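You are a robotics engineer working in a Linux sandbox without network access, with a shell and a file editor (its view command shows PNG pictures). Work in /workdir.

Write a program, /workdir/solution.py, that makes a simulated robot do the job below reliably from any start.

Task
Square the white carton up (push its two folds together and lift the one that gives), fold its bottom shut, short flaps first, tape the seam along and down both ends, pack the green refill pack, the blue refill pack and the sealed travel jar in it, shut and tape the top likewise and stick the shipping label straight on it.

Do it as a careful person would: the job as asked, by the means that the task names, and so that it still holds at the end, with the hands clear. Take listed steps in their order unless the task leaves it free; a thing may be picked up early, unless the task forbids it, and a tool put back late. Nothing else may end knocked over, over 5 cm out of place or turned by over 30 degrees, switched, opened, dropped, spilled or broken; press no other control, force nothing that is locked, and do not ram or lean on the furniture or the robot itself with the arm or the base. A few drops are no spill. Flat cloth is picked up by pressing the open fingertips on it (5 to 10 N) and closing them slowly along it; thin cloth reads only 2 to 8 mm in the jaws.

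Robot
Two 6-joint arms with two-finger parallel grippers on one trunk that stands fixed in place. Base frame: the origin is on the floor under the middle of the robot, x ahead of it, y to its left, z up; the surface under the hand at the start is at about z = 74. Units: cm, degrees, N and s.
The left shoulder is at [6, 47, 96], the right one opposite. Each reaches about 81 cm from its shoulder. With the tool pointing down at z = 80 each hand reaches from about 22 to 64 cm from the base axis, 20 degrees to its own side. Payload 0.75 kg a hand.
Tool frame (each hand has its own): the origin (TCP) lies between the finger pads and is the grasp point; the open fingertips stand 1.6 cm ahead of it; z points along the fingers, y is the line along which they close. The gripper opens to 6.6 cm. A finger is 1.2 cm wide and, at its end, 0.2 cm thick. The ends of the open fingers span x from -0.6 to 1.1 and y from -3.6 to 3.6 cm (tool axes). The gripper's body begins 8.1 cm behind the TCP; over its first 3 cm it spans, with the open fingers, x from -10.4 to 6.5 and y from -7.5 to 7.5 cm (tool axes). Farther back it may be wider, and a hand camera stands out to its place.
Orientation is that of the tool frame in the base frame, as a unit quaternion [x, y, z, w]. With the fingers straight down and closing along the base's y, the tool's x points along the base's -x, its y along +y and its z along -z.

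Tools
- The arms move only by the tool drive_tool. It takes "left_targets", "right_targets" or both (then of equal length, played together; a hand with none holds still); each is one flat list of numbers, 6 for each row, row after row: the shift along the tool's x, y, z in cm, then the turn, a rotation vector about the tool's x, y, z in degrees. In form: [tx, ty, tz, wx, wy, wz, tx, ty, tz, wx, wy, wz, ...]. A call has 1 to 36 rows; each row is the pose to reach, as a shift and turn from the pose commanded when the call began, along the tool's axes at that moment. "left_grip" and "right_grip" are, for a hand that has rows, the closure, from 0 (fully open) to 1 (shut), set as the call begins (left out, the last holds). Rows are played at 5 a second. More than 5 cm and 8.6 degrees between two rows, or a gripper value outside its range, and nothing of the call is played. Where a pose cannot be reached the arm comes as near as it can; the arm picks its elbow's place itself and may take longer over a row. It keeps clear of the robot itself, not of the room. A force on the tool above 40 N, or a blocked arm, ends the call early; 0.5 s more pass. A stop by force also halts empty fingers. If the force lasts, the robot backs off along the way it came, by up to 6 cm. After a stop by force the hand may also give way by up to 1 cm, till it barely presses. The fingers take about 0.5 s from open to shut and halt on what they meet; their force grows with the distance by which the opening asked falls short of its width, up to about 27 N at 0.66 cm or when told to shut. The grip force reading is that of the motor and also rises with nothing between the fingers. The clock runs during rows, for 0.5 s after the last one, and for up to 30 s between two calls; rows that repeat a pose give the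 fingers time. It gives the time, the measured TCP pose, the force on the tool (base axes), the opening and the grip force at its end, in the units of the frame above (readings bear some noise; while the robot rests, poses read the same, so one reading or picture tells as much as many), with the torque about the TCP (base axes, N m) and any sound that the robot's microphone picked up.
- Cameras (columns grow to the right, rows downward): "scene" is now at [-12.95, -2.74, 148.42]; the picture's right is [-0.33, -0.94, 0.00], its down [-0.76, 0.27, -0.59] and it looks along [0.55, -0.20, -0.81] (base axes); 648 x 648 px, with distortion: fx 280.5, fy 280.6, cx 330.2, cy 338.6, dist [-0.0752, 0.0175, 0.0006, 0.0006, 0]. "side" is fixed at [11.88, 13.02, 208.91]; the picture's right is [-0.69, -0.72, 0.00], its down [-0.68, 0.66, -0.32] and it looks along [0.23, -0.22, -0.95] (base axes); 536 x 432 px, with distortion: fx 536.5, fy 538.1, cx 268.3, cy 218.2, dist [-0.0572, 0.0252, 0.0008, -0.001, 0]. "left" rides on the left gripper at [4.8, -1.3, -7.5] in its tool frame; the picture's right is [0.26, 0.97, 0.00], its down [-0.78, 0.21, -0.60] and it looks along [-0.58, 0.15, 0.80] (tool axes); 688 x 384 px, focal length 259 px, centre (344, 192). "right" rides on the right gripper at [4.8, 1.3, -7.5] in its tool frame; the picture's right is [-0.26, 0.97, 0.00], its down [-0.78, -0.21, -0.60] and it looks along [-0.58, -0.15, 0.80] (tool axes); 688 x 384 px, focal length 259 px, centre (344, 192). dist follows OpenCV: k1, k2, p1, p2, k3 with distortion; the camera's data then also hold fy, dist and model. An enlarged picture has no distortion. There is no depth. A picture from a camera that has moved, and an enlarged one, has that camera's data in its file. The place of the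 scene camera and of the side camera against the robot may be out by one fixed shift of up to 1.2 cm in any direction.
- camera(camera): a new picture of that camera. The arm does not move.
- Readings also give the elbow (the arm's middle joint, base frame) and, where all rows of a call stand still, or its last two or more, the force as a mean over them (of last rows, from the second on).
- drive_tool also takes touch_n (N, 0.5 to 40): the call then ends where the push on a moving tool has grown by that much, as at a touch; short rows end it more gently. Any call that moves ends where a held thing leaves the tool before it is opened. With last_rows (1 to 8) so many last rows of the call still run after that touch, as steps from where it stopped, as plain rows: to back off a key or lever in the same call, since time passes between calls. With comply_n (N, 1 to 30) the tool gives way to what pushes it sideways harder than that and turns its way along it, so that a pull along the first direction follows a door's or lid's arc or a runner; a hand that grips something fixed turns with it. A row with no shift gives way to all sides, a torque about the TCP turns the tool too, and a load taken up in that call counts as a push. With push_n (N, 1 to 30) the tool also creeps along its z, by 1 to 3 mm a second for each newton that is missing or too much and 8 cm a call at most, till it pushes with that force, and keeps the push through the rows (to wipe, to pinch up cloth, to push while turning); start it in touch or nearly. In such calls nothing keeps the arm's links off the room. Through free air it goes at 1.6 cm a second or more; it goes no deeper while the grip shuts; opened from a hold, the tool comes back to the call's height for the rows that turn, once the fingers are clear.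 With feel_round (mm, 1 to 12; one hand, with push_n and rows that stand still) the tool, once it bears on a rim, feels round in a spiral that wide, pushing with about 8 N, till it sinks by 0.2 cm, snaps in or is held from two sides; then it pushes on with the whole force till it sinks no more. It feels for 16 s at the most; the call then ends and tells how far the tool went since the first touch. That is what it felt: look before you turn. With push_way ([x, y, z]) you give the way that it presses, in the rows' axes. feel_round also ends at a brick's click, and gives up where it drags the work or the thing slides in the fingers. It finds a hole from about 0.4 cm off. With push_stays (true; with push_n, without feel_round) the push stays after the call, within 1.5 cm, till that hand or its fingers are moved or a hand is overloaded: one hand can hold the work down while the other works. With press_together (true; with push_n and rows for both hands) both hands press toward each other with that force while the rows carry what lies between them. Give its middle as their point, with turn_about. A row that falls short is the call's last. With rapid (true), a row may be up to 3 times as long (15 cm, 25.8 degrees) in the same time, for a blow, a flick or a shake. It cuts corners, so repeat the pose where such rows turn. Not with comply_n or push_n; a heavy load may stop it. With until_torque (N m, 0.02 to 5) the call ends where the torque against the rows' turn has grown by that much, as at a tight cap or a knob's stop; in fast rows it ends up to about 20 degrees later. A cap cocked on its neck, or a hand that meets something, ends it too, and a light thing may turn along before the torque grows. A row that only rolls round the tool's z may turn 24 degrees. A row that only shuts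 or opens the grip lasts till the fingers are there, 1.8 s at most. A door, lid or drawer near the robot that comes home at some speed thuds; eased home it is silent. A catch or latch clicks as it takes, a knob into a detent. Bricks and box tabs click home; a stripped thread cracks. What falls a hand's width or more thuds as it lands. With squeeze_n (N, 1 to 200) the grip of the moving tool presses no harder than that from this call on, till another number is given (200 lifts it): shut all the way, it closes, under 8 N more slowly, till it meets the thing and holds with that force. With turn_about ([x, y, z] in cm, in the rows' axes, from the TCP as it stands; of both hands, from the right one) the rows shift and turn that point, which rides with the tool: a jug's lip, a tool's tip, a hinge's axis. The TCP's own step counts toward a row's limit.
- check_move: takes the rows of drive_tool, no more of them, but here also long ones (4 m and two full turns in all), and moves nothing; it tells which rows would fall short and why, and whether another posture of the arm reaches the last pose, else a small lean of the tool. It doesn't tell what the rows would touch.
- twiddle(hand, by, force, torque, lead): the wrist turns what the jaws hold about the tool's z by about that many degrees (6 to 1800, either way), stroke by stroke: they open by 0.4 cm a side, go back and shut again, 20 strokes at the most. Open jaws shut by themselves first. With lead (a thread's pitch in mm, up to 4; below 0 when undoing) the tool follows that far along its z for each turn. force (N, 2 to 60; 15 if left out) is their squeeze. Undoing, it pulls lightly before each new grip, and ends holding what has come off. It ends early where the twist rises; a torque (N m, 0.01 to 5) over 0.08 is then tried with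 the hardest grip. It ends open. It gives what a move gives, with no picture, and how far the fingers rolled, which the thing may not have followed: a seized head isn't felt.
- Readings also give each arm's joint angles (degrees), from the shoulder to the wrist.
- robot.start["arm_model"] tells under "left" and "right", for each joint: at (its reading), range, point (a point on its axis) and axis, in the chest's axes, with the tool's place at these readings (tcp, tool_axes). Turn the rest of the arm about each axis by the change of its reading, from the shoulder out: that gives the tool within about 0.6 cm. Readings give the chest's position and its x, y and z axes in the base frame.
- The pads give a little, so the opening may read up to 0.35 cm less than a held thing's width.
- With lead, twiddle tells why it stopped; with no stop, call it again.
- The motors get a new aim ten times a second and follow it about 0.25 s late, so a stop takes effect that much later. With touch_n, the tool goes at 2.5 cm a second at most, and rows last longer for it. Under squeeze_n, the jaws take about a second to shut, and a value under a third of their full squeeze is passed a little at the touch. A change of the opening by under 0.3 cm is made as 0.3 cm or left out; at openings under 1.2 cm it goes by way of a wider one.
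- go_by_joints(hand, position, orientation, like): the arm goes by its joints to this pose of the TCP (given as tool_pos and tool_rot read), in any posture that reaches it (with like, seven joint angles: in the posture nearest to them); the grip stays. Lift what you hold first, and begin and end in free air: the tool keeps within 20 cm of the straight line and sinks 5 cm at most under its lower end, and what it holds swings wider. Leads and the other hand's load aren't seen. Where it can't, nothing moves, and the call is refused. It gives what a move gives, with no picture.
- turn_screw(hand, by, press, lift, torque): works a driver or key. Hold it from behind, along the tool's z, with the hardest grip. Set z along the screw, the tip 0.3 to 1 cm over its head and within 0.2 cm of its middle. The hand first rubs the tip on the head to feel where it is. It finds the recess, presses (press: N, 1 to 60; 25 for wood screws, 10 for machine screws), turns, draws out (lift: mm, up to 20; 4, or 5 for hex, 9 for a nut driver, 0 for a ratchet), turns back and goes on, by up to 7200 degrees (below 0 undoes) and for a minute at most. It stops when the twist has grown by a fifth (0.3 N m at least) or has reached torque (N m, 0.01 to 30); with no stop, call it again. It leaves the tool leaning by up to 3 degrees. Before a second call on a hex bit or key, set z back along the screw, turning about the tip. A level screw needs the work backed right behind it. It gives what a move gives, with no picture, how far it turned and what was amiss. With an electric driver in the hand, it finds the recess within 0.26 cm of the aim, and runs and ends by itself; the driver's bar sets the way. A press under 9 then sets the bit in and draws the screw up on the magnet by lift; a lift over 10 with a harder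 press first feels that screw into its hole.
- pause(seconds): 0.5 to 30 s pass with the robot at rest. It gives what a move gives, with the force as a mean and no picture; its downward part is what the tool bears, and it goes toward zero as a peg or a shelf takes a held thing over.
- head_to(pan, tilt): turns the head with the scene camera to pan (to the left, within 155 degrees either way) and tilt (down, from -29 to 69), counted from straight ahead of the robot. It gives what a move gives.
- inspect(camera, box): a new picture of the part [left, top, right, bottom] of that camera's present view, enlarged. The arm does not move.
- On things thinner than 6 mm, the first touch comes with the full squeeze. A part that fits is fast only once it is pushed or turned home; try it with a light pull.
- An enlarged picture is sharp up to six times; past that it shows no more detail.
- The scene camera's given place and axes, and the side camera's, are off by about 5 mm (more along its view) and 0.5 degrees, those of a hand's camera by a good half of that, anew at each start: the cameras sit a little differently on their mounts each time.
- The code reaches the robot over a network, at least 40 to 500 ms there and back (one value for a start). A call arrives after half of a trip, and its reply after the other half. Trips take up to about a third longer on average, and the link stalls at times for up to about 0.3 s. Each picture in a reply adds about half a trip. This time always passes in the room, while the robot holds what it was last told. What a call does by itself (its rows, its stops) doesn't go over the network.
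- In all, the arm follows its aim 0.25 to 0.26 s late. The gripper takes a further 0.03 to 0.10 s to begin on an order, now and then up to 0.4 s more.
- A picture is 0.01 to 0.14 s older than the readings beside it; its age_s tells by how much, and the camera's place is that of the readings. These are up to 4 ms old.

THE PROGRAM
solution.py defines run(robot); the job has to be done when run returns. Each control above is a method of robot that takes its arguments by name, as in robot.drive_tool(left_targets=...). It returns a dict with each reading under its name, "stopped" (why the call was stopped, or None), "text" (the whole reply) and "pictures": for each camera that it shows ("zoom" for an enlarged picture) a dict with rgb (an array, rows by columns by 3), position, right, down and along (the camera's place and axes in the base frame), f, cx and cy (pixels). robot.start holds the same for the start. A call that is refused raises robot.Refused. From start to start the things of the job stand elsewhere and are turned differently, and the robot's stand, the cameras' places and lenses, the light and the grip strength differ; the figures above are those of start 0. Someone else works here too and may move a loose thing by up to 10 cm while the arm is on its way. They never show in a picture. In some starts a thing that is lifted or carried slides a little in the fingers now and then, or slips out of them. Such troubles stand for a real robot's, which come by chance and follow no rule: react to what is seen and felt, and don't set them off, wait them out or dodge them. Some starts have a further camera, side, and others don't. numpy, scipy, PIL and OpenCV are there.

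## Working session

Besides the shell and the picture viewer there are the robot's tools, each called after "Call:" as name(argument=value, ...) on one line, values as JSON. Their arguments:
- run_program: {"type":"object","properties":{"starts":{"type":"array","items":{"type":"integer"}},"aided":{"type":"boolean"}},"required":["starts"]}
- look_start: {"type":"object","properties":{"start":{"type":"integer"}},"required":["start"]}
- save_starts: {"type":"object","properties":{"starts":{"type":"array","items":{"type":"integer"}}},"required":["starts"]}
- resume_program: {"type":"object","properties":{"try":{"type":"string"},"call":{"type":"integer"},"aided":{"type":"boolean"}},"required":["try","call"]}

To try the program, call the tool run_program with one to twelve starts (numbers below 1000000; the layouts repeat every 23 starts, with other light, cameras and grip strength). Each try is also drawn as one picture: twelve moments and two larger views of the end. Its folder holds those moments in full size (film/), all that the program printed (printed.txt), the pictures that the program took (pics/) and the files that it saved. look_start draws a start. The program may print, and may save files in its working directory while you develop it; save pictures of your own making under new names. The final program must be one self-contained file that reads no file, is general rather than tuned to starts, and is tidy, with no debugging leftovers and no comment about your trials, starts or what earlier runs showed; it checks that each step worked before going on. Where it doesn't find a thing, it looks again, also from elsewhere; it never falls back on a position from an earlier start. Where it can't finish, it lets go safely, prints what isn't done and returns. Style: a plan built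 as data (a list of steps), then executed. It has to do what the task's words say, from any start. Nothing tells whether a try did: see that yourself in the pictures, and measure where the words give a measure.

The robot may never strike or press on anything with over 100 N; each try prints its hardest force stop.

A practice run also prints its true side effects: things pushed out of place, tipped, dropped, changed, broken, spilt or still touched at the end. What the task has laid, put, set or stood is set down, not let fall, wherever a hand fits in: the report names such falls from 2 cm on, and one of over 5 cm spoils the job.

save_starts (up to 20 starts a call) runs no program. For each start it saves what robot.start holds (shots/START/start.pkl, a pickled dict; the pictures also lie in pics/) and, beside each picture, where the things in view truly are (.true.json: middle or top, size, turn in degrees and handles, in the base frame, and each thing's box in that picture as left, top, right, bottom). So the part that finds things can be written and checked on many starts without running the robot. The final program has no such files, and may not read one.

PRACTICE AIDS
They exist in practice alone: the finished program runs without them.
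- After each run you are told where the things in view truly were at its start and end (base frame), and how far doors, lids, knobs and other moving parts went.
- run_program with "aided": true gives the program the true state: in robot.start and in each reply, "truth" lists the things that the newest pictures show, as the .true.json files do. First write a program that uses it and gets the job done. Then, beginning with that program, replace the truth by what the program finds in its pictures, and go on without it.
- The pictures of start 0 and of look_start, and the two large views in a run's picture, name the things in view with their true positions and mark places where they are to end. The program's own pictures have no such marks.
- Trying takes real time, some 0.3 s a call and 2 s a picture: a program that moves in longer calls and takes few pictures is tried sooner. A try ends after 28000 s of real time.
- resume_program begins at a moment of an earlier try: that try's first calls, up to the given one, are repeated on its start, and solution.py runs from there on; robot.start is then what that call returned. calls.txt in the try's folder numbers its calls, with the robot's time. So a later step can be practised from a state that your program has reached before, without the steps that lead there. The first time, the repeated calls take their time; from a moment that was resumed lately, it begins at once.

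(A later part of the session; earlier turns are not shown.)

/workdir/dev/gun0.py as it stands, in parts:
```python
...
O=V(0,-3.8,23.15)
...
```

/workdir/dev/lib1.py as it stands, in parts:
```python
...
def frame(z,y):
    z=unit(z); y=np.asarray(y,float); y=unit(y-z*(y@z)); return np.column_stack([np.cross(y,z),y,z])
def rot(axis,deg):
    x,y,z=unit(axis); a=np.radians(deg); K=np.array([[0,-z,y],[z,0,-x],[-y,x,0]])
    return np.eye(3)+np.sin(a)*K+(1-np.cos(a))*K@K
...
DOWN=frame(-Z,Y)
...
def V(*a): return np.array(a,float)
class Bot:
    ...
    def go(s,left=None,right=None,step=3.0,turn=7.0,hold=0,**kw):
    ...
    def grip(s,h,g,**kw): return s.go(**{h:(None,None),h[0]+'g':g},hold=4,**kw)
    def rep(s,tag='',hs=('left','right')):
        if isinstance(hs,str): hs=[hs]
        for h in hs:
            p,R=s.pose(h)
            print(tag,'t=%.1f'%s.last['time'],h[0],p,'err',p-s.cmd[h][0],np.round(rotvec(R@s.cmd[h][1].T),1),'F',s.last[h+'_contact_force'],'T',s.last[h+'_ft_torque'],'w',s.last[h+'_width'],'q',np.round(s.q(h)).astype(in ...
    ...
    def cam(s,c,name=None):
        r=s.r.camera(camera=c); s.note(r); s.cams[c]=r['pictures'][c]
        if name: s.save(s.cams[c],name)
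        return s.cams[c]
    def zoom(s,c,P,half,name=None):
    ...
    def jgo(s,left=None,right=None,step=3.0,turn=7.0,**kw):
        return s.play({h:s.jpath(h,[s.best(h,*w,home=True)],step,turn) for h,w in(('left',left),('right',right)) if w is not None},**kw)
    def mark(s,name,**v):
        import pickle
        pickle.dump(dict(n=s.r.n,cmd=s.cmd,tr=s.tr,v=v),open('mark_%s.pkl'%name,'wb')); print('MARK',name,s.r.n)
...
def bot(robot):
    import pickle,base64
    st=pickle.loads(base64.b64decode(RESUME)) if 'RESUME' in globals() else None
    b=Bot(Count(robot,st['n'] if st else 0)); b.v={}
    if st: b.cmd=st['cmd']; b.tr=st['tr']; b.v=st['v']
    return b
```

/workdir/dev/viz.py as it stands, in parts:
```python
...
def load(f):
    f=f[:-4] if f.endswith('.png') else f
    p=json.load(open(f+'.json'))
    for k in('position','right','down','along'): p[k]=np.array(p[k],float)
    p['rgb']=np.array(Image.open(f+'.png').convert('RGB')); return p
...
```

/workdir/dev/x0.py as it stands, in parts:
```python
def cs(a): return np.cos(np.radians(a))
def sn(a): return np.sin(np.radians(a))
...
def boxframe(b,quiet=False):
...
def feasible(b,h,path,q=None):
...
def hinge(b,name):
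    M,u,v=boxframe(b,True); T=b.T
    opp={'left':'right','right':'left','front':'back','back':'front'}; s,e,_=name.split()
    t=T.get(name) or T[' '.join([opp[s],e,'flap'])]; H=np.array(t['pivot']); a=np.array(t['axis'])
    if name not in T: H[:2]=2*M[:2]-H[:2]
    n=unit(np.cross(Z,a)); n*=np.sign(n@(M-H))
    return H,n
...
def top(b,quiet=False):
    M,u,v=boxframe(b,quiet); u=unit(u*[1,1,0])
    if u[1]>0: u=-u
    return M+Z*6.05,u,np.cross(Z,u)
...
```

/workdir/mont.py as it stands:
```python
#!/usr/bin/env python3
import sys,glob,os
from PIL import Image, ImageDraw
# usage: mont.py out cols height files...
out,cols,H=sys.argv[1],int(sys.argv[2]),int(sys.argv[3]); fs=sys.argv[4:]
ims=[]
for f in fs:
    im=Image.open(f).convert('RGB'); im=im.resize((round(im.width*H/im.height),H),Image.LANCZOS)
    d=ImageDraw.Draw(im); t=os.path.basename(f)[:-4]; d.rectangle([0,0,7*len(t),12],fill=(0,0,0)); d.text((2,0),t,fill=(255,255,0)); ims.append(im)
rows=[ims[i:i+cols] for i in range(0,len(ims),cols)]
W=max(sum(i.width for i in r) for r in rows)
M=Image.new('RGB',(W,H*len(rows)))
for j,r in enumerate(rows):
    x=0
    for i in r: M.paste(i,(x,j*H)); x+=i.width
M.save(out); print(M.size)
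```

```bash
cd /workdir; cat dev/gun0.py dev/x0.py dev/e31.py; cat mk.sh res.sh last.sh
```

```text
def gunpose(b):
    b.cam('side'); t=b.tr['blue tape gun']; H=np.array(t['handles'][0]); C=np.array(t['centre']); print('    gun',H,C-H,t['yaw'],t['tilt']); return H,C
def pickgun(b):
    H,C=gunpose(b)
    a=rot(Z,b.tr['blue tape gun']['yaw'])@X; bb=np.cross(Z,a)
    def tool(p): return frame(rot(bb,p)@a,bb)
    R=tool(90); P=H
    b.go(right=(P+Z*10,R),rg=0.2)
    b.go(right=(P,R),step=1.5)
    b.grip('right',1)
    N=H+a*24-Z*2.9
    def at(th): return N+rot(bb,th)@(P-N)
    b.go(right=[(at(t)+Z*1.5-a*t/70*(H[0]-24),tool(90-t/70*25)) for t in range(10,71,10)],step=1.5)
    b.by(right=[0,0,4],step=1)
    b.go(right=(V(34,-50,104),DOWN),step=1.5,turn=4); gunpose(b)
O=V(0,-3.8,23.15)
def gun(roller,lean,yaw=0,side=0):
    R=rot(Z,yaw)@rot(Y,side)@rot(X,lean)@DOWN; return np.array(roller)-R@O,R
def press(b,h,d,F,step=0.4,n=14):
    d=unit(d)
    for i in range(n):
        b.by(**{h:d*step})
        if -np.array(b.last[h+'_contact_force'])@d>F: break
    b.rep('press',h)

def seek(b,h,d,step=0.5,n=16,back=0.0,verbose=False):
    d=unit(d); b.by(**{h:d*1.2},step=0.6); S=[b.pose(h)[0]@d]
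    for i in range(n):
        b.by(**{h:d*step}); S.append(b.pose(h)[0]@d)
        if len(S)>2 and S[-1]-S[-3]<step*0.9: break
    print('seek',h,np.diff(S)); b.rep('seek',h)
    return b.pose(h)[0]
def cs(a): return np.cos(np.radians(a))
def sn(a): return np.sin(np.radians(a))
def things(b,name):
    return [t for t in b.r.camera(camera='side')['truth'] if t['name']==name]
def flatframe(b):
    b.cam('side'); b.cam('scene')
    t=b.tr.get('white carton')
    if t: u=rot(Z,t['yaw'])@X; C=np.array(t['centre'])
    else:
        t=b.tr['left wall']; u=unit((np.array(t['pivot'])-np.array(t['centre']))*[1,1,0]); C=np.array(t['centre'])+u*3.5
    C[2]=74; return C,u,np.cross(Z,u)
def clear(b):
    T=things(b,'refill pack')+things(b,'sealed travel jar')
    spots=[V(46,30,0),V(54,30,0),V(36,34,0)]
    T=sorted(T[:2],key=lambda t:-t['centre'][0])[::-1]+T[2:]
    for t,s in zip(T[::-1],spots[::-1]):
        c=np.array(t['centre']); jar='jar' in t['name']
        a=rot(Z,t['yaw'])@X if not jar else -Y
        if a[1]>0: a=-a
        R=frame(-Z,np.cross(Z,a)); P=c+Z*(3 if jar else 0.8)
        b.go(left=(P*[1,1,0]+Z*92,R),lg=0); b.go(left=(P,R),step=2,hold=1); b.grip('left',1)
        R2=frame(-Z,X); s=s+Z*(P[2]+0.3)
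        b.go(left=[(P*[1,1,0]+Z*93,R),(s*[1,1,0]+Z*93,R2),(s,R2)]); b.grip('left',0); b.go(left=(s*[1,1,0]+Z*93,R2))
def sync(b,h):
    p,R=b.pose(h)
    b.last=b.r.go_by_joints(hand=h,position=[float(x) for x in p],orientation=[float(x) for x in Rot.from_matrix(R).as_quat()],like=b.last[h+'_joint angles']); b.cmd[h]=(p,R)
def touch(b,h,d,dist,F=5,step=0.3):
    d=unit(d); p0,R=b.cmd[h]
    b.go(**{h:(p0+d*dist,R)},step=step,touch_n=F)
    if b.last['stopped']: b.cmd[h]=(p0+d*((b.pose(h)[0]-p0)@d),R)
    return bool(b.last['stopped'])
def drag(b,C1,yaw1):
    C,u,v=flatframe(b); u1=rot(Z,yaw1)@X
    def P(C,u,z): return (C+u*9+Z*(z+1.6),frame(-Z,-u))
    b.go(right=P(C,u,10),rg=0); b.go(right=P(C,u,3),step=2); touch(b,'right',-Z,4); z=b.pose('right')[0][2]-1.6-74
    b.go(right=P(C,u,z-1.5),step=0.5); b.rep('press','right')
    b.go(right=P(C1,u1,z-1.5),step=1,turn=3); b.rep('dragged','right'); b.go(right=P(C1,u1,10))
    print('drag',z,C1,yaw1,flatframe(b)[0],b.tr['white carton']['yaw'])
def tip(h,p,tilt,mode,u,off=0):
    v=np.cross(Z,u); s=1 if h=='left' else -1
    z=-Z*cs(tilt)+s*u*sn(tilt)
    R=frame(z,v*s) if mode=='v' else frame(z,np.cross(z,-v))
    return np.array(p)-1.6*z+off*R[:,1],R
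def boxframe(b,quiet=False):
    b.cam('side'); t0=b.last['time']; T={}
    for c in('side','scene'):
        for t in b.r.camera(camera=c)['truth']: T[t['name'].replace('white carton ','')]=t
    g=lambda n:np.array(T[n]['centre']) if n in T else None
    F,B,L,R=g('white carton'),g('back wall'),g('left wall'),g('right wall')
    w=[T[n] for n in('left wall','back wall','right wall') if n in T]
    ang={''.join(x[0] for x in n.split()):round(t['now']) for n,t in sorted(T.items()) if 'now' in t}
    fl=[n for n in T if n.endswith('flap')]
    ax=None
    for n in fl:
        if n.startswith(('front','back')): ax=np.array(T[n]['axis'])*(1 if (n.startswith('front'))==('top' in n) else -1)
    v=-np.array(T['left wall']['axis']) if 'left wall' in T else -np.array(T['back wall']['axis'])
    M=(F+B)/2 if F is not None and B is not None else (L+R)/2 if L is not None and R is not None else (F+np.cross(ax,v)*7.5 if F is not None else B-np.cross(ax,v)*7.5)
    if not quiet: print('    box',M,'u',ax,'yaw %.0f'%np.degrees(np.arctan2(ax[1],ax[0])),'v',v,ang)
    b.T=T
    return M,unit(ax),unit(v)
def lat(h,p,u,tilt,roll):
    s=1 if h=='left' else -1
    z=s*u*cs(tilt)-Z*sn(tilt); up=unit(Z-z*(Z@z)); R=frame(z,np.cross(z,-up))
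    return np.array(p)-1.6*z,rot(z*s,roll)@R
def feasible(b,h,path,q=None):
    out=[]
    for q in ik(h,*path[0]):
        if q[4]<0: continue
        m=margin(q)
        for p,R in path[1:]:
            c=ik(h,p,R)
            if not c: return -99
            q=min(c,key=lambda k:np.abs(k-q).sum()); m=min(m,margin(q))
        out.append(m)
    return max(out) if out else -99
def hinge(b,name):
    M,u,v=boxframe(b,True); T=b.T
    opp={'left':'right','right':'left','front':'back','back':'front'}; s,e,_=name.split()
    t=T.get(name) or T[' '.join([opp[s],e,'flap'])]; H=np.array(t['pivot']); a=np.array(t['axis'])
    if name not in T: H[:2]=2*M[:2]-H[:2]
    n=unit(np.cross(Z,a)); n*=np.sign(n@(M-H))
    return H,n
def fold(b,name,lam=45,end=100,look=None,along=0,lean=10):
    H,n=hinge(b,name); H=H-n*0.17; r=5.3 if name.startswith(('left','right')) else 5.0
    a=np.cross(Z,n); a*=np.sign(a@(H-SH['right'])); H=H+a*along
    def pose(al,lam,s,gap=0,down=0.5):
        d=Z*cs(al)+n*sn(al); z=-(Z*cs(lam)+n*sn(lam)); y=n*cs(lam)-Z*sn(lam); z=z*cs(lean)-np.cross(y*s,z)*sn(lean)
        return H+d*r+y*gap/2-z*1.6-Z*down,frame(z,y*s)
    P1=lambda s:[pose(x,x,s) for x in np.linspace(0,lam,4)]
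    P2=lambda s:[pose(x,l,s,3.2) for x,l in zip(np.linspace(lam+5,end,4),np.linspace(lam-3,20,4))]
    s=max((1,-1),key=lambda s:min(15,feasible(b,'right',P1(s)+P2(s)))-pose(0,0,s)[1][:,0]@a); print(name,s,'%.0f'%feasible(b,'right',P1(s)+P2(s)))
    p,R=pose(0,0,s,down=0); b.jgo(right=(p+Z*4,R),rg=0.2); b.go(right=(p+Z*0.5,R),step=1.5); b.grip('right',1,squeeze_n=200)
    b.go(right=P1(s),step=0.8,turn=4); boxframe(b)
    b.go(right=P2(s),step=0.8,turn=4,rg=0.5); boxframe(b); b.rep('p2','right')
    p,R=b.cmd['right']; b.go(right=(p+Z*12-n*2,R),step=2)
def overfold(b,name):
    H,n=hinge(b,name); r=5.5
    def pose(al,s):
        return H+r*(Z*cs(al)+n*sn(al))+0.6*(Z*sn(al)-n*cs(al))+Z*1.6,frame(-Z,np.cross(Z,n)*s)
    P=lambda s:[pose(x,s) for x in(50,70,90,110,125,140,152,165)]
    s=max((1,-1),key=lambda s:feasible(b,'right',P(s))); print(name,s,'%.0f'%feasible(b,'right',P(s)))
    p,R=pose(50,s); b.jgo(right=(p+Z*7,R),rg=1); b.go(right=P(s),step=1); boxframe(b); b.rep('p3','right')
    b.go(right=[pose(100,s),(p+Z*7,R)],step=2); boxframe(b)
def top(b,quiet=False):
    M,u,v=boxframe(b,quiet); u=unit(u*[1,1,0])
    if u[1]>0: u=-u
    return M+Z*6.05,u,np.cross(Z,u)
def tipat(p,z,y,off=0,gap=0):
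    R=frame(z,y); return np.array(p)-1.6*R[:,2]+unit(y)*gap/2-0.25*R[:,0],R
def shift(b,xy,yaw):
    O,u,w=top(b,True); u1=rot(Z,yaw)@X; w1=np.cross(Z,u1); O1=V(*xy,O[2])
    P=lambda O,w,d:(O+w*7.33+Z*d,frame(-Z,-w))
    b.jgo(right=P(O,w,12),rg=0.2); b.go(right=P(O,w,5.5),step=2); b.grip('right',1,squeeze_n=200)
    b.go(right=P(O1,w1,5.8),step=1,turn=3,hold=2); b.grip('right',0.2); b.go(right=P(O1,w1,12)); return top(b)
def seq(b,h,paths,**kw): pass
def pinchfold(b,name,lam=48,along=2.5):
    H0,n=hinge(b,name); H0=H0-n*0.17; r=5.3
    def pose(al,lam,s,gap=0,down=0.5):
        d=Z*cs(al)+n*sn(al); z=-(Z*cs(lam)+n*sn(lam)); y=n*cs(lam)-Z*sn(lam); R=frame(z,y*s)
        return H0-R[:,0]*along+d*r+y*gap/2-z*1.6-Z*down,R
    P1=lambda s:[pose(x,x,s) for x in np.linspace(0,lam,5)]
    P2=lambda s:[pose(x,l,s,3.2) for x,l in zip(np.linspace(lam+5,100,4),np.linspace(lam-5,10,4))]
    s=max((1,-1),key=lambda s:feasible(b,'right',P1(s)+P2(s))); print(name,s,'%.0f'%feasible(b,'right',P1(s)+P2(s)),'mount',-pose(0,0,s)[1][:,0])
    p,R=pose(0,0,s,down=0); b.jgo(right=(p+Z*7,R),rg=0.2); b.go(right=(p+Z*0.5,R),step=1.5); b.grip('right',1,squeeze_n=200)
    b.go(right=P1(s),step=0.8,turn=4); boxframe(b); b.zoom('scene',H0,20,'bend')
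    b.go(right=P2(s),step=0.8,turn=4,rg=0.5); boxframe(b); b.rep('p2','right')
    p,R=b.cmd['right']; b.go(right=(p+Z*13-n*2,R),step=2)
def run(robot):
    b=bot(robot); b.cam('scene')
    b.jgo(left=(V(33,14,104),DOWN))
    pinchfold(b,'right bottom flap')
    O,u,w=top(b); b.mark('bent')
    def look(n): b.zoom('scene',O,20,n); return boxframe(b)
    B=lambda a,c,d:O+u*a+w*c+Z*d
    def E(e,a,c,d,g=6.6,lam=0,el=38):
        R=rot(u,e*lam)@frame(-e*u*cs(el)-Z*sn(el),-e*w)
        return B(e*a,e*c,d)-R[:,1]*g/2-1.6*R[:,2],R
    arc=lambda al,r=4.5:(10.83-r*sn(al),-0.45+r*cs(al))
    b.jgo(left=E(-1,20,2.5,10),right=E(1,16,4,11),lg=0,rg=0)
    b.go(right=[E(1,13,4,7),E(1,7,4,4.5)]); b.go(right=E(1,6.5,4,-1.6),step=1,hold=1); boxframe(b)
    b.grip('right',1,squeeze_n=200); b.rep('clamp','right'); O,u,w=top(b)
    p,R=b.cmd['right']; Q=rot(Z,-102-np.degrees(np.arctan2(u[1],u[0]))); p1=V(34,-15,O[2])+Q@(p-O)
    b.go(right=[(p+Z*1.2,R),(p1+Z*1.2,Q@R),(p1,Q@R)],step=1,turn=3,hold=1); O,u,w=top(b); b.mark('clamp')
    b.go(left=E(-1,14,3,5)); b.go(left=[E(-1,arc(al)[0],3,arc(al)[1]) for al in(0,25,50,70,90)]+[E(-1,6.5,3,-1.4)],step=1,hold=1); look('sweep'); b.rep('sweep')
    b.go(left=[E(-1,6.5,3,-1.2,6.6,40),E(-1,6.5,0,-1,6.6,40)],step=1,turn=5); look('l40'); b.rep('45')
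    b.go(left=[E(-1,6.5,-2,-0.5,6.6,35),E(-1,6.5,-2.5,0.5,6.6,5)],step=1,turn=5); boxframe(b)
    b.go(left=E(-1,6,4,1,0),lg=1,step=2); b.go(left=E(-1,4,4,-1.2,0),hold=1); look('near'); b.rep('near')
    b.mark('near',O=O,u=u)
    b.grip('right',0); b.go(right=[E(1,6.5,4,4.5),E(1,6.5,3,4.5)],step=1.5)
    b.go(right=[E(1,6.5,7.33-5*sn(al)-6.6,5*cs(al)) for al in(0,25,50,70)]+[E(1,6,-3.3,0.3),E(1,6,-3.3,-1)],step=1,hold=1); look('far'); b.rep('far')
    zz=rot(Z,-25)@w*cs(38)-Z*sn(38)
    N=lambda c,d,a=-1:tipat(B(a,c,d),zz,rot(Z,-25)@-u)
    b.go(left=[E(-1,5,4,4,0),N(0,4),N(1.5,1)]); b.go(left=N(1.5,-1.2),step=1,hold=1); b.rep('across','left')
    b.by(right=Z*10); look('held'); b.mark('held',O=O,u=u)
#!/bin/bash
cat "$@" > /workdir/solution.py
python3 -m py_compile /workdir/solution.py
#!/bin/bash
# res.sh run mark [offset]: embed a saved state
python3 - "$1" "$2" "${3:-0}" <<'P'
import sys,base64,pickle,glob
f=glob.glob('/workdir/runs/%s*/mark_%s.pkl'%(sys.argv[1],sys.argv[2]))[0]; d=pickle.load(open(f,'rb')); d['n']+=int(sys.argv[3])
open('/workdir/solution.py','a').write('\nRESUME=%r\n'%base64.b64encode(pickle.dumps(d)).decode()); print(f.split('/')[-2],'call',d['n'])
P
#!/bin/bash
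# last.sh lines cols height [glob]
d=$(ls -d /workdir/runs/* | tail -1); head -${1:-0} $d/printed.txt | cut -c1-250
rm -f /workdir/tmp/m.png; [ -n "$2" ] && python3 /workdir/mont.py /workdir/tmp/m.png $2 $3 $d/${4:-v*}.png
```

View /workdir/start0/pics/000_scene.png

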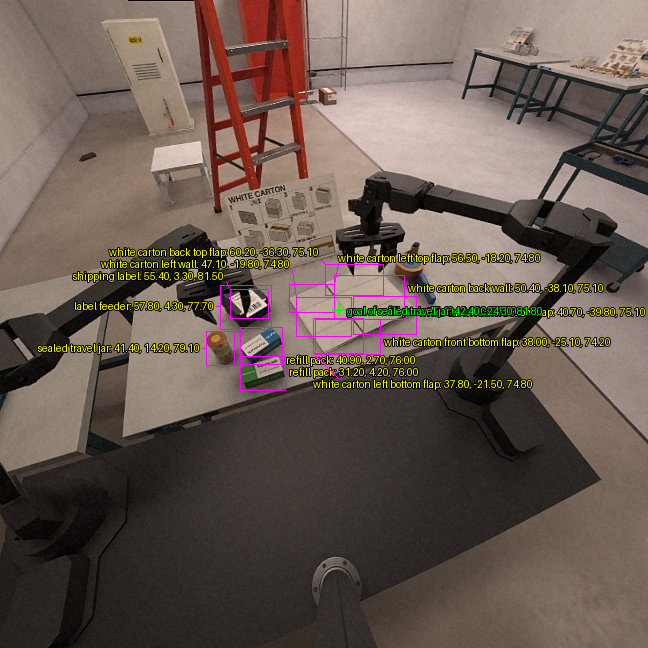

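```bash
cd /workdir; ./last.sh 60 3 520; ls runs/050_start16; python3 - <<'P'
import json
for t in json.load(open('shots/16/pics/000_scene.true.json')) if isinstance(json.load(open('shots/16/pics/000_scene.true.json')),list) else json.load(open('shots/16/pics/000_scene.true.json'))['things']: print(t)
P
```

```text
right bottom flap -1 8 mount [-1. -0.  0.]
    box [ 34.1  -12.55  87.6 ] u [ 0.17 -0.99 -0.  ] yaw -80 v [-0. -0. -1.] {'bbf': -8, 'btf': 2, 'bw': 99, 'fbf': 0, 'ftf': -1, 'lbf': 0, 'ltf': 0, 'lw': 81, 'rbf': 50, 'rtf': 0, 'rw': 81}
    box [ 34.85 -12.    87.6 ] u [ 0.11 -0.99 -0.  ] yaw -84 v [-0. -0. -1.] {'bbf': -2, 'btf': 2, 'bw': 93, 'fbf': 0, 'ftf': -2, 'lbf': 0, 'lw': 87, 'rbf': 113, 'rtf': 0, 'rw': 87}
p2 t=229.8 r [ 33.24 -16.45  92.46] err [-0.06 -0.05 -0.72] [-1.4  0.4  0.1] F [7.2, 10.0, 3.5] T [-0.33, 0.03, 0.01] w 3.3 q [  52   20   90   -7   80 -127]
    box [ 34.55 -12.85  87.6 ] u [ 0.12 -0.99 -0.  ] yaw -83 v [-0. -0. -1.] {'bbf': -2, 'btf': 1, 'bw': 93, 'fbf': 0, 'ftf': -1, 'lbf': 0, 'lw': 87, 'rbf': 59, 'rtf': 0, 'rw': 87}
MARK bent 206
    box [ 34.   -13.65  87.6 ] u [ 0.18 -0.98  0.  ] yaw -80 v [-0. -0. -1.] {'bbf': -1, 'btf': 1, 'bw': 93, 'fbf': 0, 'ftf': -1, 'lbf': 0, 'lw': 87, 'rbf': 120, 'rtf': 0, 'rw': 87}
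clamp t=243.8 r [ 43.04 -19.68  93.73] err [ 0.31 -0.    0.69] [ 0.6  1.4 -1.7] F [2.7, 0.2, 14.9] T [-0.88, 0.68, 0.51] w 0.62 q [  16   19  105   62   63 -112]
    box [ 32.2 -15.3  87.6] u [ 0.32 -0.95  0.  ] yaw -71 v [-0. -0. -1.] {'bbf': -3, 'btf': -2, 'bw': 92, 'fbf': 0, 'ftf': 2, 'lbf': 0, 'lw': 88, 'rbf': 119, 'rtf': 0, 'rw': 88}
    box [ 32.15 -14.7   87.5 ] u [-0.16 -0.99 -0.01] yaw -99 v [ 0.03  0.01 -1.  ] {'bbf': -3, 'btf': 3, 'bw': 91, 'fbf': 0, 'ftf': -15, 'lbf': 0, 'lw': 89, 'rbf': 119, 'rtf': -2, 'rw': 89}
MARK clamp 220
    box [ 33.05 -15.    87.75] u [-0.21 -0.98 -0.02] yaw -102 v [ 0.02  0.02 -1.  ] {'bbf': -3, 'btf': 5, 'bw': 89, 'fbf': 0, 'ftf': -7, 'lbf': 113, 'lw': 91, 'rbf': 119, 'rtf': -1, 'rw': 91}
sweep t=253.8 l [26.86 -6.2  93.33] err [-0.31 -0.17  0.19] [ 0.  -0.4 -0.7] F [0.8, -1.8, 6.5] T [0.0, 0.03, -0.32] w 6.58 q [ 58  26  94  65  35 -89]
sweep t=253.8 r [ 40.5  -23.77  93.44] err [-0.33  0.36  0.4 ] [ 1.1  1.4 -0.4] F [-4.9, -1.7, 13.1] T [-0.75, 1.05, 0.38] w 0.45 q [  17    3  129   79   38 -111]
    box [ 34.45 -15.75  87.6 ] u [-0.28 -0.96 -0.01] yaw -106 v [-0.    0.01 -1.  ] {'bbf': -3, 'btf': 8, 'bw': 88, 'fbf': 3, 'lbf': 95, 'ltf': 2, 'lw': 92, 'rbf': 118, 'rtf': -1, 'rw': 92}
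45 t=258.0 l [30.15 -7.31 96.57] err [-1.37 -0.57  1.14] [-1.3  0.  -1.4] F [-11.8, 12.8, 14.0] T [0.34, -0.65, 0.6] w 6.3 q [ 49  42  65  66  72 -54]
45 t=258.0 r [ 41.35 -24.74  93.39] err [ 0.52 -0.61  0.35] [ 1.3  1.9 -3.2] F [-0.5, -1.7, 11.4] T [-1.38, 0.99, -0.33] w 0.5 q [  16    3  129   80   38 -110]
    box [ 34.35 -15.55  87.6 ] u [-0.28 -0.96 -0.  ] yaw -106 v [-0. -0. -1.] {'bbf': -3, 'btf': 7, 'bw': 88, 'fbf': 1, 'lbf': 108, 'ltf': 2, 'lw': 92, 'rbf': 117, 'rtf': -1, 'rw': 92}
    box [ 35.2 -16.6  87.6] u [-0.3  -0.95  0.  ] yaw -108 v [-0. -0. -1.] {'bbf': -3, 'btf': 5, 'bw': 88, 'fbf': -4, 'ftf': -6, 'lbf': 101, 'lw': 92, 'rbf': 116, 'rtf': -1, 'rw': 92}
near t=264.5 l [29.76 -7.79 93.7 ] err [0.72 1.08 0.36] [ 0.1 -1.9 -1. ] F [-7.7, 28.3, 17.3] T [0.96, 0.26, -1.33] w 0.42 q [ 56  30  85  59  38 -85]
near t=264.5 r [ 41.94 -25.68  93.51] err [ 1.11 -1.55  0.47] [ 1.1  1.  -3.9] F [2.9, -10.9, 13.5] T [-0.36, 1.97, 1.49] w 0.34 q [  14    3  129   80   38 -111]
MARK near 241
TEXT ['stopped in row 13 (right hand): the arm was blocked; the commanded pose is now the measured one']
    box [ 31.25 -18.5   88.1 ] u [-0.28 -0.96  0.  ] yaw -106 v [ 0.1  -0.03 -0.99] {'bbf': 1, 'bw': 88, 'fbf': -1, 'ftf': 12, 'lbf': 102, 'ltf': 1, 'lw': 92, 'rbf': 97, 'rtf': -1, 'rw': 92}
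far t=272.7 l [25.25 -9.7  93.32] err [-3.79 -0.83 -0.02] [-0.1 -1.4 -5.8] F [-0.5, 2.3, 1.7] T [0.11, -0.26, -0.19] w 0.28 q [ 61  31  85  60  38 -86]
far t=272.7 r [ 34.5  -26.01  96.45] err [0. 0. 0.] [0. 0. 0.] F [3.1, 1.1, -3.9] T [0.09, 0.0, -0.06] w 6.61 q [  15  -11  138   70   43 -106]
TEXT ['stopped in row 14 (left hand): the arm was blocked; the commanded pose is now the measured one']
TEXT ['stopped in row 12 (left hand): the arm was blocked; the commanded pose is now the measured one']
across t=280.5 l [ 18.47 -17.4   95.76] err [0. 0. 0.] [0. 0. 0.] F [-1.3, -2.0, -1.0] T [-0.22, 0.22, -0.86] w 1.23 q [ 88  38  67 -50  40  65]
    box [ 28.05 -21.1   89.4 ] u [ 0.35 -0.93 -0.14] yaw -69 v [ 0.05  0.17 -0.98] {'bbf': 1, 'btf': 1, 'bw': 91, 'fbf': -3, 'ftf': -3, 'lbf': 101, 'ltf': 1, 'lw': 89, 'rbf': 71, 'rw': 89}
MARK held 255
(1560, 1040)
calls.txt
film
film.png
mark_bent.pkl
mark_clamp.pkl
mark_held.pkl
mark_near.pkl
pics
printed.txt
solution.py
v01_bend.json
v01_bend.png
v02_sweep.json
v02_sweep.png
v03_l40.json
v03_l40.png
v04_near.json
v04_near.png
v05_far.json
v05_far.png
v06_held.json
v06_held.png
{'name': 'white carton', 'centre': [40.5, -11.3, 74.2], 'size': [22.0, 12.1, 0.4], 'yaw': -81.0, 'tilt': 0, 'foot_top_z': [74.0, 74.3]}
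{'name': 'refill pack', 'centre': [32.1, 13.5, 76.0], 'size': [11.5, 5.2, 4.0], 'yaw': -77.0, 'tilt': 0, 'foot_top_z': [74.0, 78.0], 'box': [283, 379, 323, 404]}
{'name': 'white carton inside', 'top': [35.1, -12.2, 81.8], 'size': [20.8, 13.8], 'yaw': -81.0}
{'name': 'refill pack', 'centre': [44.0, 13.0, 76.0], 'size': [11.5, 5.2, 4.0], 'yaw': -51.0, 'tilt': 0, 'foot_top_z': [74.0, 78.0], 'box': [291, 345, 328, 378]}
{'name': 'sealed travel jar', 'centre': [36.9, 30.3, 79.1], 'size': [5.6, 5.6, 10.2], 'yaw': 163.0, 'tilt': 0, 'foot_top_z': [74.0, 84.2], 'box': [240, 351, 263, 384]}
{'name': 'shipping label', 'centre': [58.4, 15.1, 81.5], 'size': [7.6, 11.4, 0.0], 'yaw': -108.0, 'tilt': 0, 'foot_top_z': [81.4, 81.6], 'box': [293, 309, 315, 333]}
{'name': 'white carton left bottom flap', 'centre': [30.6, -9.3, 74.8], 'handles': [[28.0, -12.1, 74.9]], 'moves': 'turns', 'axis': [0.15, -0.99, 0.03], 'pivot': [34.4, -8.7, 74.8], 'now': 0.0, 'shut_open': [90.0, 0.0], 'box': [352, 391, 404, 418]}
{'name': 'white carton front bottom flap', 'centre': [30.7, -12.8, 74.2], 'handles': [[27.2, -9.8, 74.2]], 'moves': 'turns', 'axis': [-0.15, 0.99, 0.0], 'pivot': [34.5, -12.2, 74.2], 'now': 0.0, 'shut_open': [90.0, 0.0], 'box': [352, 394, 427, 420]}
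{'name': 'white carton left wall', 'centre': [40.0, -7.8, 74.8], 'moves': 'turns', 'axis': [-0.99, -0.15, 0.0], 'pivot': [41.1, -15.3, 74.9], 'now': 2.0, 'shut_open': [90.0, 0.0], 'box': [348, 362, 399, 395]}
{'name': 'white carton back bottom flap', 'centre': [33.0, -27.6, 75.1], 'handles': [[30.6, -31.6, 75.1]], 'moves': 'turns', 'axis': [0.15, -0.99, 0.0], 'pivot': [36.8, -27.1, 75.1], 'now': 0.0, 'shut_open': [90.0, 0.0], 'box': [400, 388, 476, 415]}
{'name': 'white carton back wall', 'centre': [42.8, -26.1, 75.1], 'moves': 'turns', 'axis': [-0.99, -0.15, 0.0], 'pivot': [44.5, -37.0, 74.9], 'now': 178.0, 'shut_open': [90.0, 0.0], 'box': [391, 358, 468, 393]}
{'name': 'white carton left top flap', 'centre': [49.3, -6.4, 74.8], 'handles': [[52.3, -5.9, 74.8]], 'moves': 'turns', 'axis': [-0.15, 0.99, -0.03], 'pivot': [45.6, -7.0, 74.8], 'now': 0.0, 'shut_open': [90.0, 0.0], 'box': [347, 346, 391, 365]}
{'name': 'white carton front top flap', 'centre': [50.3, -9.8, 74.2], 'handles': [[53.2, -9.3, 74.2]], 'moves': 'turns', 'axis': [0.15, -0.99, 0.0], 'pivot': [46.5, -10.4, 74.2], 'now': 0.0, 'shut_open': [90.0, 0.0]}
{'name': 'white carton back top flap', 'centre': [52.6, -24.6, 75.1], 'handles': [[55.5, -24.1, 75.1]], 'moves': 'turns', 'axis': [-0.15, 0.99, 0.0], 'pivot': [48.8, -25.2, 75.1], 'now': 0.0, 'shut_open': [90.0, 0.0], 'box': [389, 342, 453, 361]}
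```

```bash
cd /workdir; cat > dev/x1.py <<'P'
def pinchfold(b,name,lam=48,along=2.5):
    H0,n=hinge(b,name); H0=H0-n*0.17; r=5.3
    def pose(al,lam,s,gap=0,down=0.5):
        d=Z*cs(al)+n*sn(al); z=-(Z*cs(lam)+n*sn(lam)); y=n*cs(lam)-Z*sn(lam); R=frame(z,y*s)
        return H0-R[:,0]*along+d*r+y*gap/2-z*1.6-Z*down,R
    P1=lambda s:[pose(x,x,s) for x in np.linspace(0,lam,5)]
    P2=lambda s:[pose(x,l,s,3.2) for x,l in zip(np.linspace(lam+5,100,4),np.linspace(lam-5,10,4))]
    s=max((1,-1),key=lambda s:feasible(b,'right',P1(s)+P2(s))); print(name,s,'%.0f'%feasible(b,'right',P1(s)+P2(s)),'mount',-pose(0,0,s)[1][:,0])
    p,R=pose(0,0,s,down=0); b.jgo(right=(p+Z*7,R),rg=0.2); b.go(right=(p+Z*0.5,R),step=1.5); b.grip('right',1,squeeze_n=200)
    b.go(right=P1(s),step=0.8,turn=4); boxframe(b)
    b.go(right=P2(s),step=0.8,turn=4,rg=0.5); boxframe(b); b.rep('p2','right')
    p,R=b.cmd['right']; b.go(right=(p+Z*13-n*2,R),step=2)
class Box:
    def __init__(s,b): s.b=b; s.see()
    def see(s,name=None):
        if name: s.b.zoom('scene',s.O,20,name)
        s.O,s.u,s.w=top(s.b)
    def look(s,name=None):
        if name: s.b.zoom('scene',s.O,20,name)
        boxframe(s.b)
    def B(s,a,c,d): return s.O+s.u*a+s.w*c+Z*d
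    def E(s,e,a,c,d,g=6.6,lam=0,el=38,side=None):
        u,w=s.u,s.w; side=side or e
        R=rot(u,side*lam)@frame(-e*u*cs(el)-Z*sn(el),-e*w)
        return s.B(e*a,side*c,d)-R[:,1]*g/2*side*e-1.6*R[:,2],R
    def fork(s,a,si,h,g,lam,outer=False,m=1):
        u,w=s.u,s.w; up=Z*cs(lam)-w*sn(lam); n=w*cs(lam)+Z*sn(lam); R=frame(-up,n*m)
        return s.B(a,7.33-si,h)+n*g/2*(-1 if outer else 1)+up*1.6,R
def G(g): return float(np.clip(1-g/6.6,0,1))
P
cat > dev/e32.py <<'P'
def run(robot):
    b=bot(robot); b.cam('scene')
    b.jgo(left=(V(33,20,104),DOWN))
    pinchfold(b,'left bottom flap')
    K=Box(b); b.mark('bent')
    b.jgo(left=K.E(-1,16,4,11),right=(K.B(14,4,14),frame(-Z,K.w)),lg=0,rg=0)
    b.go(left=[K.E(-1,13,4,7),K.E(-1,7,4,4.5)]); b.go(left=K.E(-1,6.5,4,-1.6),step=1,hold=1); K.look()
    b.grip('left',1,squeeze_n=200); b.rep('clamp','left'); K.see('clamp')
    p,R=b.cmd['left']; Q=rot(Z,-102-np.degrees(np.arctan2(K.u[1],K.u[0]))); p1=V(34,-16,K.O[2])+Q@(p-K.O)
    b.go(left=[(p+Z*2,R),(p1+Z*2,Q@R),(p1,Q@R)],step=1,turn=3,hold=1); K.see(); b.mark('clamp')
    arc=lambda al,r=4.5:(10.83-r*sn(al),-0.45+r*cs(al))
    g=3.0
    def path(m):
        F=lambda *a,**k:K.fork(*a,m=m,**k)
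        A=[F(15,2,9,g,0),F(14,2,4.5,g,0)]+[F(arc(al)[0]+0.5,2,arc(al)[1],g,0) for al in(0,25,50,70,90)]+[F(6.8,2,-1,g,0)]
        Bq=[F(6.8,2.2,-1.1,g,10),F(6.8,2.5,-1.1,g,22),F(6.8,3.0,-1.1,g,36)]
        C=[F(6.8,r*sn(t),r*cs(t),g,l,outer=True) for r,t,l in((2.5,38,30),(4.5,42,25),(5,60,22))]
        D=[F(6.8,r*sn(t),r*cs(t),g,l,outer=True) for r,t,l in((5,75,12),(5,90,3))]+[F(6.8,5,-1.2,g,0,outer=True)]
        return A,Bq,C,D
    m=max((1,-1),key=lambda m:feasible(b,'right',sum(path(m),[]))); print('fork',[(m,feasible(b,'right',sum(path(m),[]))) for m in(1,-1)])
    A,Bq,C,D=path(m)
    b.jgo(right=A[0],rg=G(g)); b.go(right=A[1:],step=1,hold=1); K.look('sweep'); b.rep('sweep'); b.mark('sweep')
    b.go(right=Bq,step=1,turn=4,hold=1); K.look('roll'); b.rep('roll')
    b.go(right=C,step=0.7,turn=4,hold=1); K.look('c'); b.rep('c')
    b.go(right=D,step=0.7,turn=4,hold=1); K.look('d'); b.rep('d'); b.mark('far')
P
./mk.sh dev/lib1.py dev/gun0.py dev/x0.py dev/x1.py dev/e32.py; ./res.sh 036 stand
```

```text
036_start16 call 185
```

Call:
resume_program(try="036_start16", call=185, aided=true)

```text
start 16: the program ran to its end; ended at 214 s after 5 calls; force stops 0; side effects: none; picture: runs/051_start16/film.png
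truly, at the start (base frame, cm): white carton middle [40.5, -11.3, 74.2], turned -81.0 degrees; refill pack middle [32.1, 13.5, 76.0], turned -77.0 degrees; white carton inside top [35.1, -12.2, 81.8], turned -81.0 degrees; refill pack middle [44.0, 13.0, 76.0], turned -51.0 degrees; sealed travel jar middle [36.9, 30.3, 79.1], turned 163.0 degrees; shipping label middle [58.4, 15.1, 81.5], turned -108.0 degrees; white carton left bottom flap middle [30.6, -9.3, 74.8], turned to 0.0 degrees (shut 90.0, open 0.0); white carton front bottom flap middle [30.7, -12.8, 74.2], turned to 0.0 degrees (shut 90.0, open 0.0); white carton left wall middle [40.0, -7.8, 74.8], turned to 2.0 degrees (shut 90.0, open 0.0); white carton back bottom flap middle [33.0, -27.6, 75.1], turned to 0.0 degrees (shut 90.0, open 0.0); white carton back wall middle [42.8, -26.1, 75.1], turned to 178.0 degrees (shut 90.0, open 0.0); white carton left top flap middle [49.3, -6.4, 74.8], turned to 0.0 degrees (shut 90.0, open 0.0); white carton front top flap middle [50.3, -9.8, 74.2], turned to 0.0 degrees (shut 90.0, open 0.0); white carton back top flap middle [52.6, -24.6, 75.1], turned to 0.0 degrees (shut 90.0, open 0.0)
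truly, at the end (base frame, cm): white carton middle [26.4, -12.2, 87.6], turned -81.0 degrees; refill pack middle [46.2, 30.3, 76.0], turned -90.0 degrees; white carton inside top [34.0, -11.0, 93.1], turned -81.0 degrees; refill pack middle [54.0, 30.2, 76.0], turned -90.0 degrees; sealed travel jar middle [38.9, 35.2, 79.1], turned 164.0 degrees; shipping label middle [58.4, 15.1, 81.5], turned -108.0 degrees; white carton back bottom flap middle [41.9, -12.2, 97.5], turned to -1.1 degrees (shut 90.0, open 0.0); white carton left bottom flap middle [32.4, -1.2, 97.1], turned to 0.0 degrees (shut 90.0, open 0.0); white carton front bottom flap middle [26.5, -12.2, 97.5], turned to 0.5 degrees (shut 90.0, open 0.0); white carton right bottom flap middle [35.8, -23.3, 97.1], turned to -0.0 degrees (shut 90.0, open 0.0); white carton back wall middle [41.8, -12.2, 87.6], turned to 99.1 degrees (shut 90.0, open 0.0); white carton left wall middle [32.4, -1.2, 87.6], turned to 80.9 degrees (shut 90.0, open 0.0); white carton right wall middle [35.9, -23.3, 87.6], turned to 80.9 degrees (shut 90.0, open 0.0); white carton back top flap middle [41.8, -12.2, 77.8], turned to 0.1 degrees (shut 90.0, open 0.0); white carton left top flap middle [32.4, -1.2, 78.2], turned to 0.0 degrees (shut 90.0, open 0.0); white carton front top flap middle [26.4, -12.2, 77.8], turned to 0.2 degrees (shut 90.0, open 0.0)
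truly, parts that move: white carton left bottom flap turns from 90 (shut) to 0 (open) degrees: 0 at the start, 0 to 0 on the way, 0 at the end; white carton front bottom flap turns from 90 (shut) to 0 (open) degrees: 0 at the start, 0 to 0.5 on the way, 0.5 at the end; white carton left wall turns from 90 (shut) to 0 (open) degrees: 2 at the start, 2 to 80.9 on the way, 80.9 at the end; white carton back bottom flap turns from 90 (shut) to 0 (open) degrees: 0 at the start, -1.1 to 0 on the way, -1.1 at the end; white carton back wall turns from 90 (shut) to 0 (open) degrees: 178 at the start, 99.1 to 178 on the way, 99.1 at the end; white carton left top flap turns from 90 (shut) to 0 (open) degrees: 0 at the start, 0 to 0 on the way, 0 at the end; white carton front top flap turns from 90 (shut) to 0 (open) degrees: 0 at the start, 0 to 0.2 on the way, 0.2 at the end; white carton back top flap turns from 90 (shut) to 0 (open) degrees: 0 at the start, 0 to 0.1 on the way, 0.1 at the end
left bottom flap -1 25 mount [ 1. -0. -0.]
!! no posture right [ 34.9   -1.03 107.2 ] []
```

```bash
cd /workdir; sed -i 's/b.jgo(right=(p+Z\*7,R),rg=0.2); b.go(right=(p+Z\*0.5,R)/b.jgo(right=(p+Z*4,R),rg=0.2); b.go(right=(p+Z*0.5,R)/' dev/x1.py; sed -i "s/    pinchfold(b,'left bottom flap')/    shift(b,(34,-18),-97); b.mark('shift'); pinchfold(b,'left bottom flap')/" dev/e32.py; ./mk.sh dev/lib1.py dev/gun0.py dev/x0.py dev/x1.py dev/e32.py; ./res.sh 036 stand
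```

```text
036_start16 call 185
```

Call:
resume_program(try="036_start16", call=185, aided=true)

```text
start 16: the program ran to its end; ended at 284 s after 68 calls; force stops 0; side effects: none; picture: runs/052_start16/film.png
truly, at the start (base frame, cm): white carton middle [40.5, -11.3, 74.2], turned -81.0 degrees; refill pack middle [32.1, 13.5, 76.0], turned -77.0 degrees; white carton inside top [35.1, -12.2, 81.8], turned -81.0 degrees; refill pack middle [44.0, 13.0, 76.0], turned -51.0 degrees; sealed travel jar middle [36.9, 30.3, 79.1], turned 163.0 degrees; shipping label middle [58.4, 15.1, 81.5], turned -108.0 degrees; white carton left bottom flap middle [30.6, -9.3, 74.8], turned to 0.0 degrees (shut 90.0, open 0.0); white carton front bottom flap middle [30.7, -12.8, 74.2], turned to 0.0 degrees (shut 90.0, open 0.0); white carton left wall middle [40.0, -7.8, 74.8], turned to 2.0 degrees (shut 90.0, open 0.0); white carton back bottom flap middle [33.0, -27.6, 75.1], turned to 0.0 degrees (shut 90.0, open 0.0); white carton back wall middle [42.8, -26.1, 75.1], turned to 178.0 degrees (shut 90.0, open 0.0); white carton left top flap middle [49.3, -6.4, 74.8], turned to 0.0 degrees (shut 90.0, open 0.0); white carton front top flap middle [50.3, -9.8, 74.2], turned to 0.0 degrees (shut 90.0, open 0.0); white carton back top flap middle [52.6, -24.6, 75.1], turned to 0.0 degrees (shut 90.0, open 0.0)
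truly, at the end (base frame, cm): white carton middle [21.6, -18.8, 87.2], turned -88.0 degrees; refill pack middle [46.2, 30.3, 76.0], turned -90.0 degrees; white carton inside top [29.1, -18.5, 92.9], turned -88.0 degrees; refill pack middle [54.0, 30.2, 76.0], turned -90.0 degrees; sealed travel jar middle [38.9, 35.2, 79.1], turned 164.0 degrees; shipping label middle [58.4, 15.1, 81.5], turned -108.0 degrees; white carton right bottom flap middle [29.4, -30.6, 96.9], turned to 1.5 degrees (shut 90.0, open 0.0); white carton right wall middle [29.7, -30.7, 87.4], turned to 82.3 degrees (shut 90.0, open 0.0); white carton left wall middle [28.8, -8.3, 87.4], turned to 82.3 degrees (shut 90.0, open 0.0); white carton left bottom flap middle [28.4, -9.6, 96.6], turned to 20.1 degrees (shut 90.0, open 0.0); white carton back bottom flap middle [36.6, -20.2, 97.5], turned to 0.4 degrees (shut 90.0, open 0.0); white carton left top flap middle [29.2, -8.4, 77.9], turned to 0.6 degrees (shut 90.0, open 0.0); white carton back wall middle [36.9, -20.2, 87.7], turned to 97.7 degrees (shut 90.0, open 0.0); white carton right top flap middle [30.0, -30.7, 77.9], turned to -0.4 degrees (shut 90.0, open 0.0); white carton front bottom flap middle [21.2, -18.8, 97.0], turned to -1.4 degrees (shut 90.0, open 0.0); white carton back top flap middle [37.2, -20.2, 77.8], turned to 0.9 degrees (shut 90.0, open 0.0)
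truly, parts that move: white carton left bottom flap turns from 90 (shut) to 0 (open) degrees: 0 at the start, -3.1 to 44.7 on the way, 20.1 at the end; white carton front bottom flap turns from 90 (shut) to 0 (open) degrees: 0 at the start, -6.3 to 0.5 on the way, -1.4 at the end; white carton left wall turns from 90 (shut) to 0 (open) degrees: 2 at the start, 2 to 82.6 on the way, 82.3 at the end; white carton back bottom flap turns from 90 (shut) to 0 (open) degrees: 0 at the start, -1.1 to 0.8 on the way, 0.4 at the end; white carton back wall turns from 90 (shut) to 0 (open) degrees: 178 at the start, 97.4 to 178 on the way, 97.7 at the end; white carton left top flap turns from 90 (shut) to 0 (open) degrees: 0 at the start, 0 to 0.6 on the way, 0.6 at the end; white carton front top flap turns from 90 (shut) to 0 (open) degrees: 0 at the start, -0.4 to 4.5 on the way, -0.4 at the end; white carton back top flap turns from 90 (shut) to 0 (open) degrees: 0 at the start, -1.8 to 0.9 on the way, 0.9 at the end
06, -0.08, 0.15] w 0.0 q [ 64  37  75  52  33 -69]
    box [ 32.9  -27.85  87.6 ] u [-0. -1. -0.] yaw -90 v [-0. -0. -1.] {'bbf': 0, 'btf': 1, 'bw': 98, 'fbf': -1, 'ftf': 0, 'lbf': 20, 'ltf': 0, 'lw': 82, 'rbf': 0, 'rw': 82}
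    box [ 32.9  -27.85  87.6 ] u [ 0. -1.  0.] yaw -90 v [-0. -0. -1.] {'bbf': 0, 'bw': 98, 'fbf': -1, 'ftf': 0, 'lbf': 20, 'ltf': 0, 'lw': 82, 'rbf': 0, 'rtf': 0, 'rw': 82}
MARK clamp 232
fork [(1, np.float64(26.71572592093156)), (-1, np.float64(40.02098175517652))]
    box [ 31.65 -21.45  87.7 ] u [ 0.2  -0.98  0.01] yaw -78 v [ 0.01 -0.01 -1.  ] {'bbf': 0, 'btf': 1, 'bw': 97, 'fbf': -1, 'lbf': 20, 'ltf': 0, 'lw': 83, 'rbf': 2, 'rtf': 0, 'rw': 83}
sweep t=271.4 l [30.47 -0.94 92.43] err [-0.2   0.17 -0.61] [ 0.7  0.4 -0.1] F [0.2, -0.2, 2.3] T [0.05, 0.04, -0.19] w 0.0 q [  48   26   94   64   50 -100]
sweep t=271.4 r [ 39.74 -34.78  94.18] err [ 0.01 -0.13 -0.07] [-0.1  0.4  0. ] F [1.2, 1.1, 5.1] T [-0.05, 0.24, 0.03] w 2.97 q [ 20   4 108   0  68 -70]
MARK sweep 238
    box [ 28.85 -19.45  87.5 ] u [ 0.04 -1.   -0.  ] yaw -88 v [ 0.05 -0.   -1.  ] {'bbf': 0, 'btf': 1, 'bw': 98, 'fbf': -1, 'lbf': 20, 'ltf': 1, 'lw': 82, 'rbf': 2, 'rtf': 0, 'rw': 82}
roll t=275.3 l [30.46 -0.93 92.38] err [-0.21  0.18 -0.66] [ 0.6  0.5 -0.1] F [-0.6, 0.9, 2.5] T [0.05, 0.08, -0.12] w 0.0 q [  48   26   94   64   50 -100]
roll t=275.3 r [ 37.56 -34.84  94.5 ] err [ 0.06 -0.19 -0.23] [-0.2  0.5 -0.8] F [7.4, 3.8, 4.5] T [-0.02, 0.48, -0.23] w 2.97 q [ 32 -15 137 -36  33 -31]
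    box [ 29.25 -19.5   87.45] u [ 0.04 -1.   -0.  ] yaw -88 v [ 0.03 -0.   -1.  ] {'bbf': 0, 'btf': 1, 'bw': 98, 'fbf': -1, 'lbf': 20, 'ltf': 1, 'lw': 82, 'rbf': 2, 'rtf': 0, 'rw': 82}
c t=279.1 l [30.44 -0.95 92.31] err [-0.23  0.16 -0.73] [ 0.7  0.6 -0.1] F [-0.7, 1.0, 2.0] T [0.0, 0.0, -0.11] w 0.0 q [  48   26   94   64   50 -100]
c t=279.1 r [ 33.92 -34.78  96.56] err [ 0.01 -0.13 -0.51] [-0.8  0.7 -0.2] F [6.3, 3.7, -2.1] T [0.1, -0.28, 0.11] w 2.97 q [ 31 -18 130 -15  51 -51]
    box [ 29.25 -19.5   87.45] u [ 0.04 -1.   -0.  ] yaw -88 v [ 0.03 -0.   -1.  ] {'bbf': 0, 'btf': 1, 'bw': 98, 'fbf': -1, 'lbf': 20, 'ltf': 1, 'lw': 82, 'rbf': 2, 'rtf': 0, 'rw': 82}
d t=282.6 l [30.45 -0.94 92.28] err [-0.22  0.17 -0.76] [ 0.8  0.5 -0.1] F [0.1, 1.4, 1.9] T [0.03, 0.01, -0.09] w 0.0 q [  48   26   94   64   50 -100]
d t=282.6 r [ 33.26 -34.85  93.61] err [-0.47 -0.2  -0.44] [-0.6  0.7 -0.2] F [-6.9, -2.9, -2.6] T [0.03, -0.29, 0.05] w 2.97 q [ 24  -6 121   0  66 -66]
MARK far 253
```

```bash
cd /workdir; ./last.sh 0 3 480
```

```text
(1440, 960)
```

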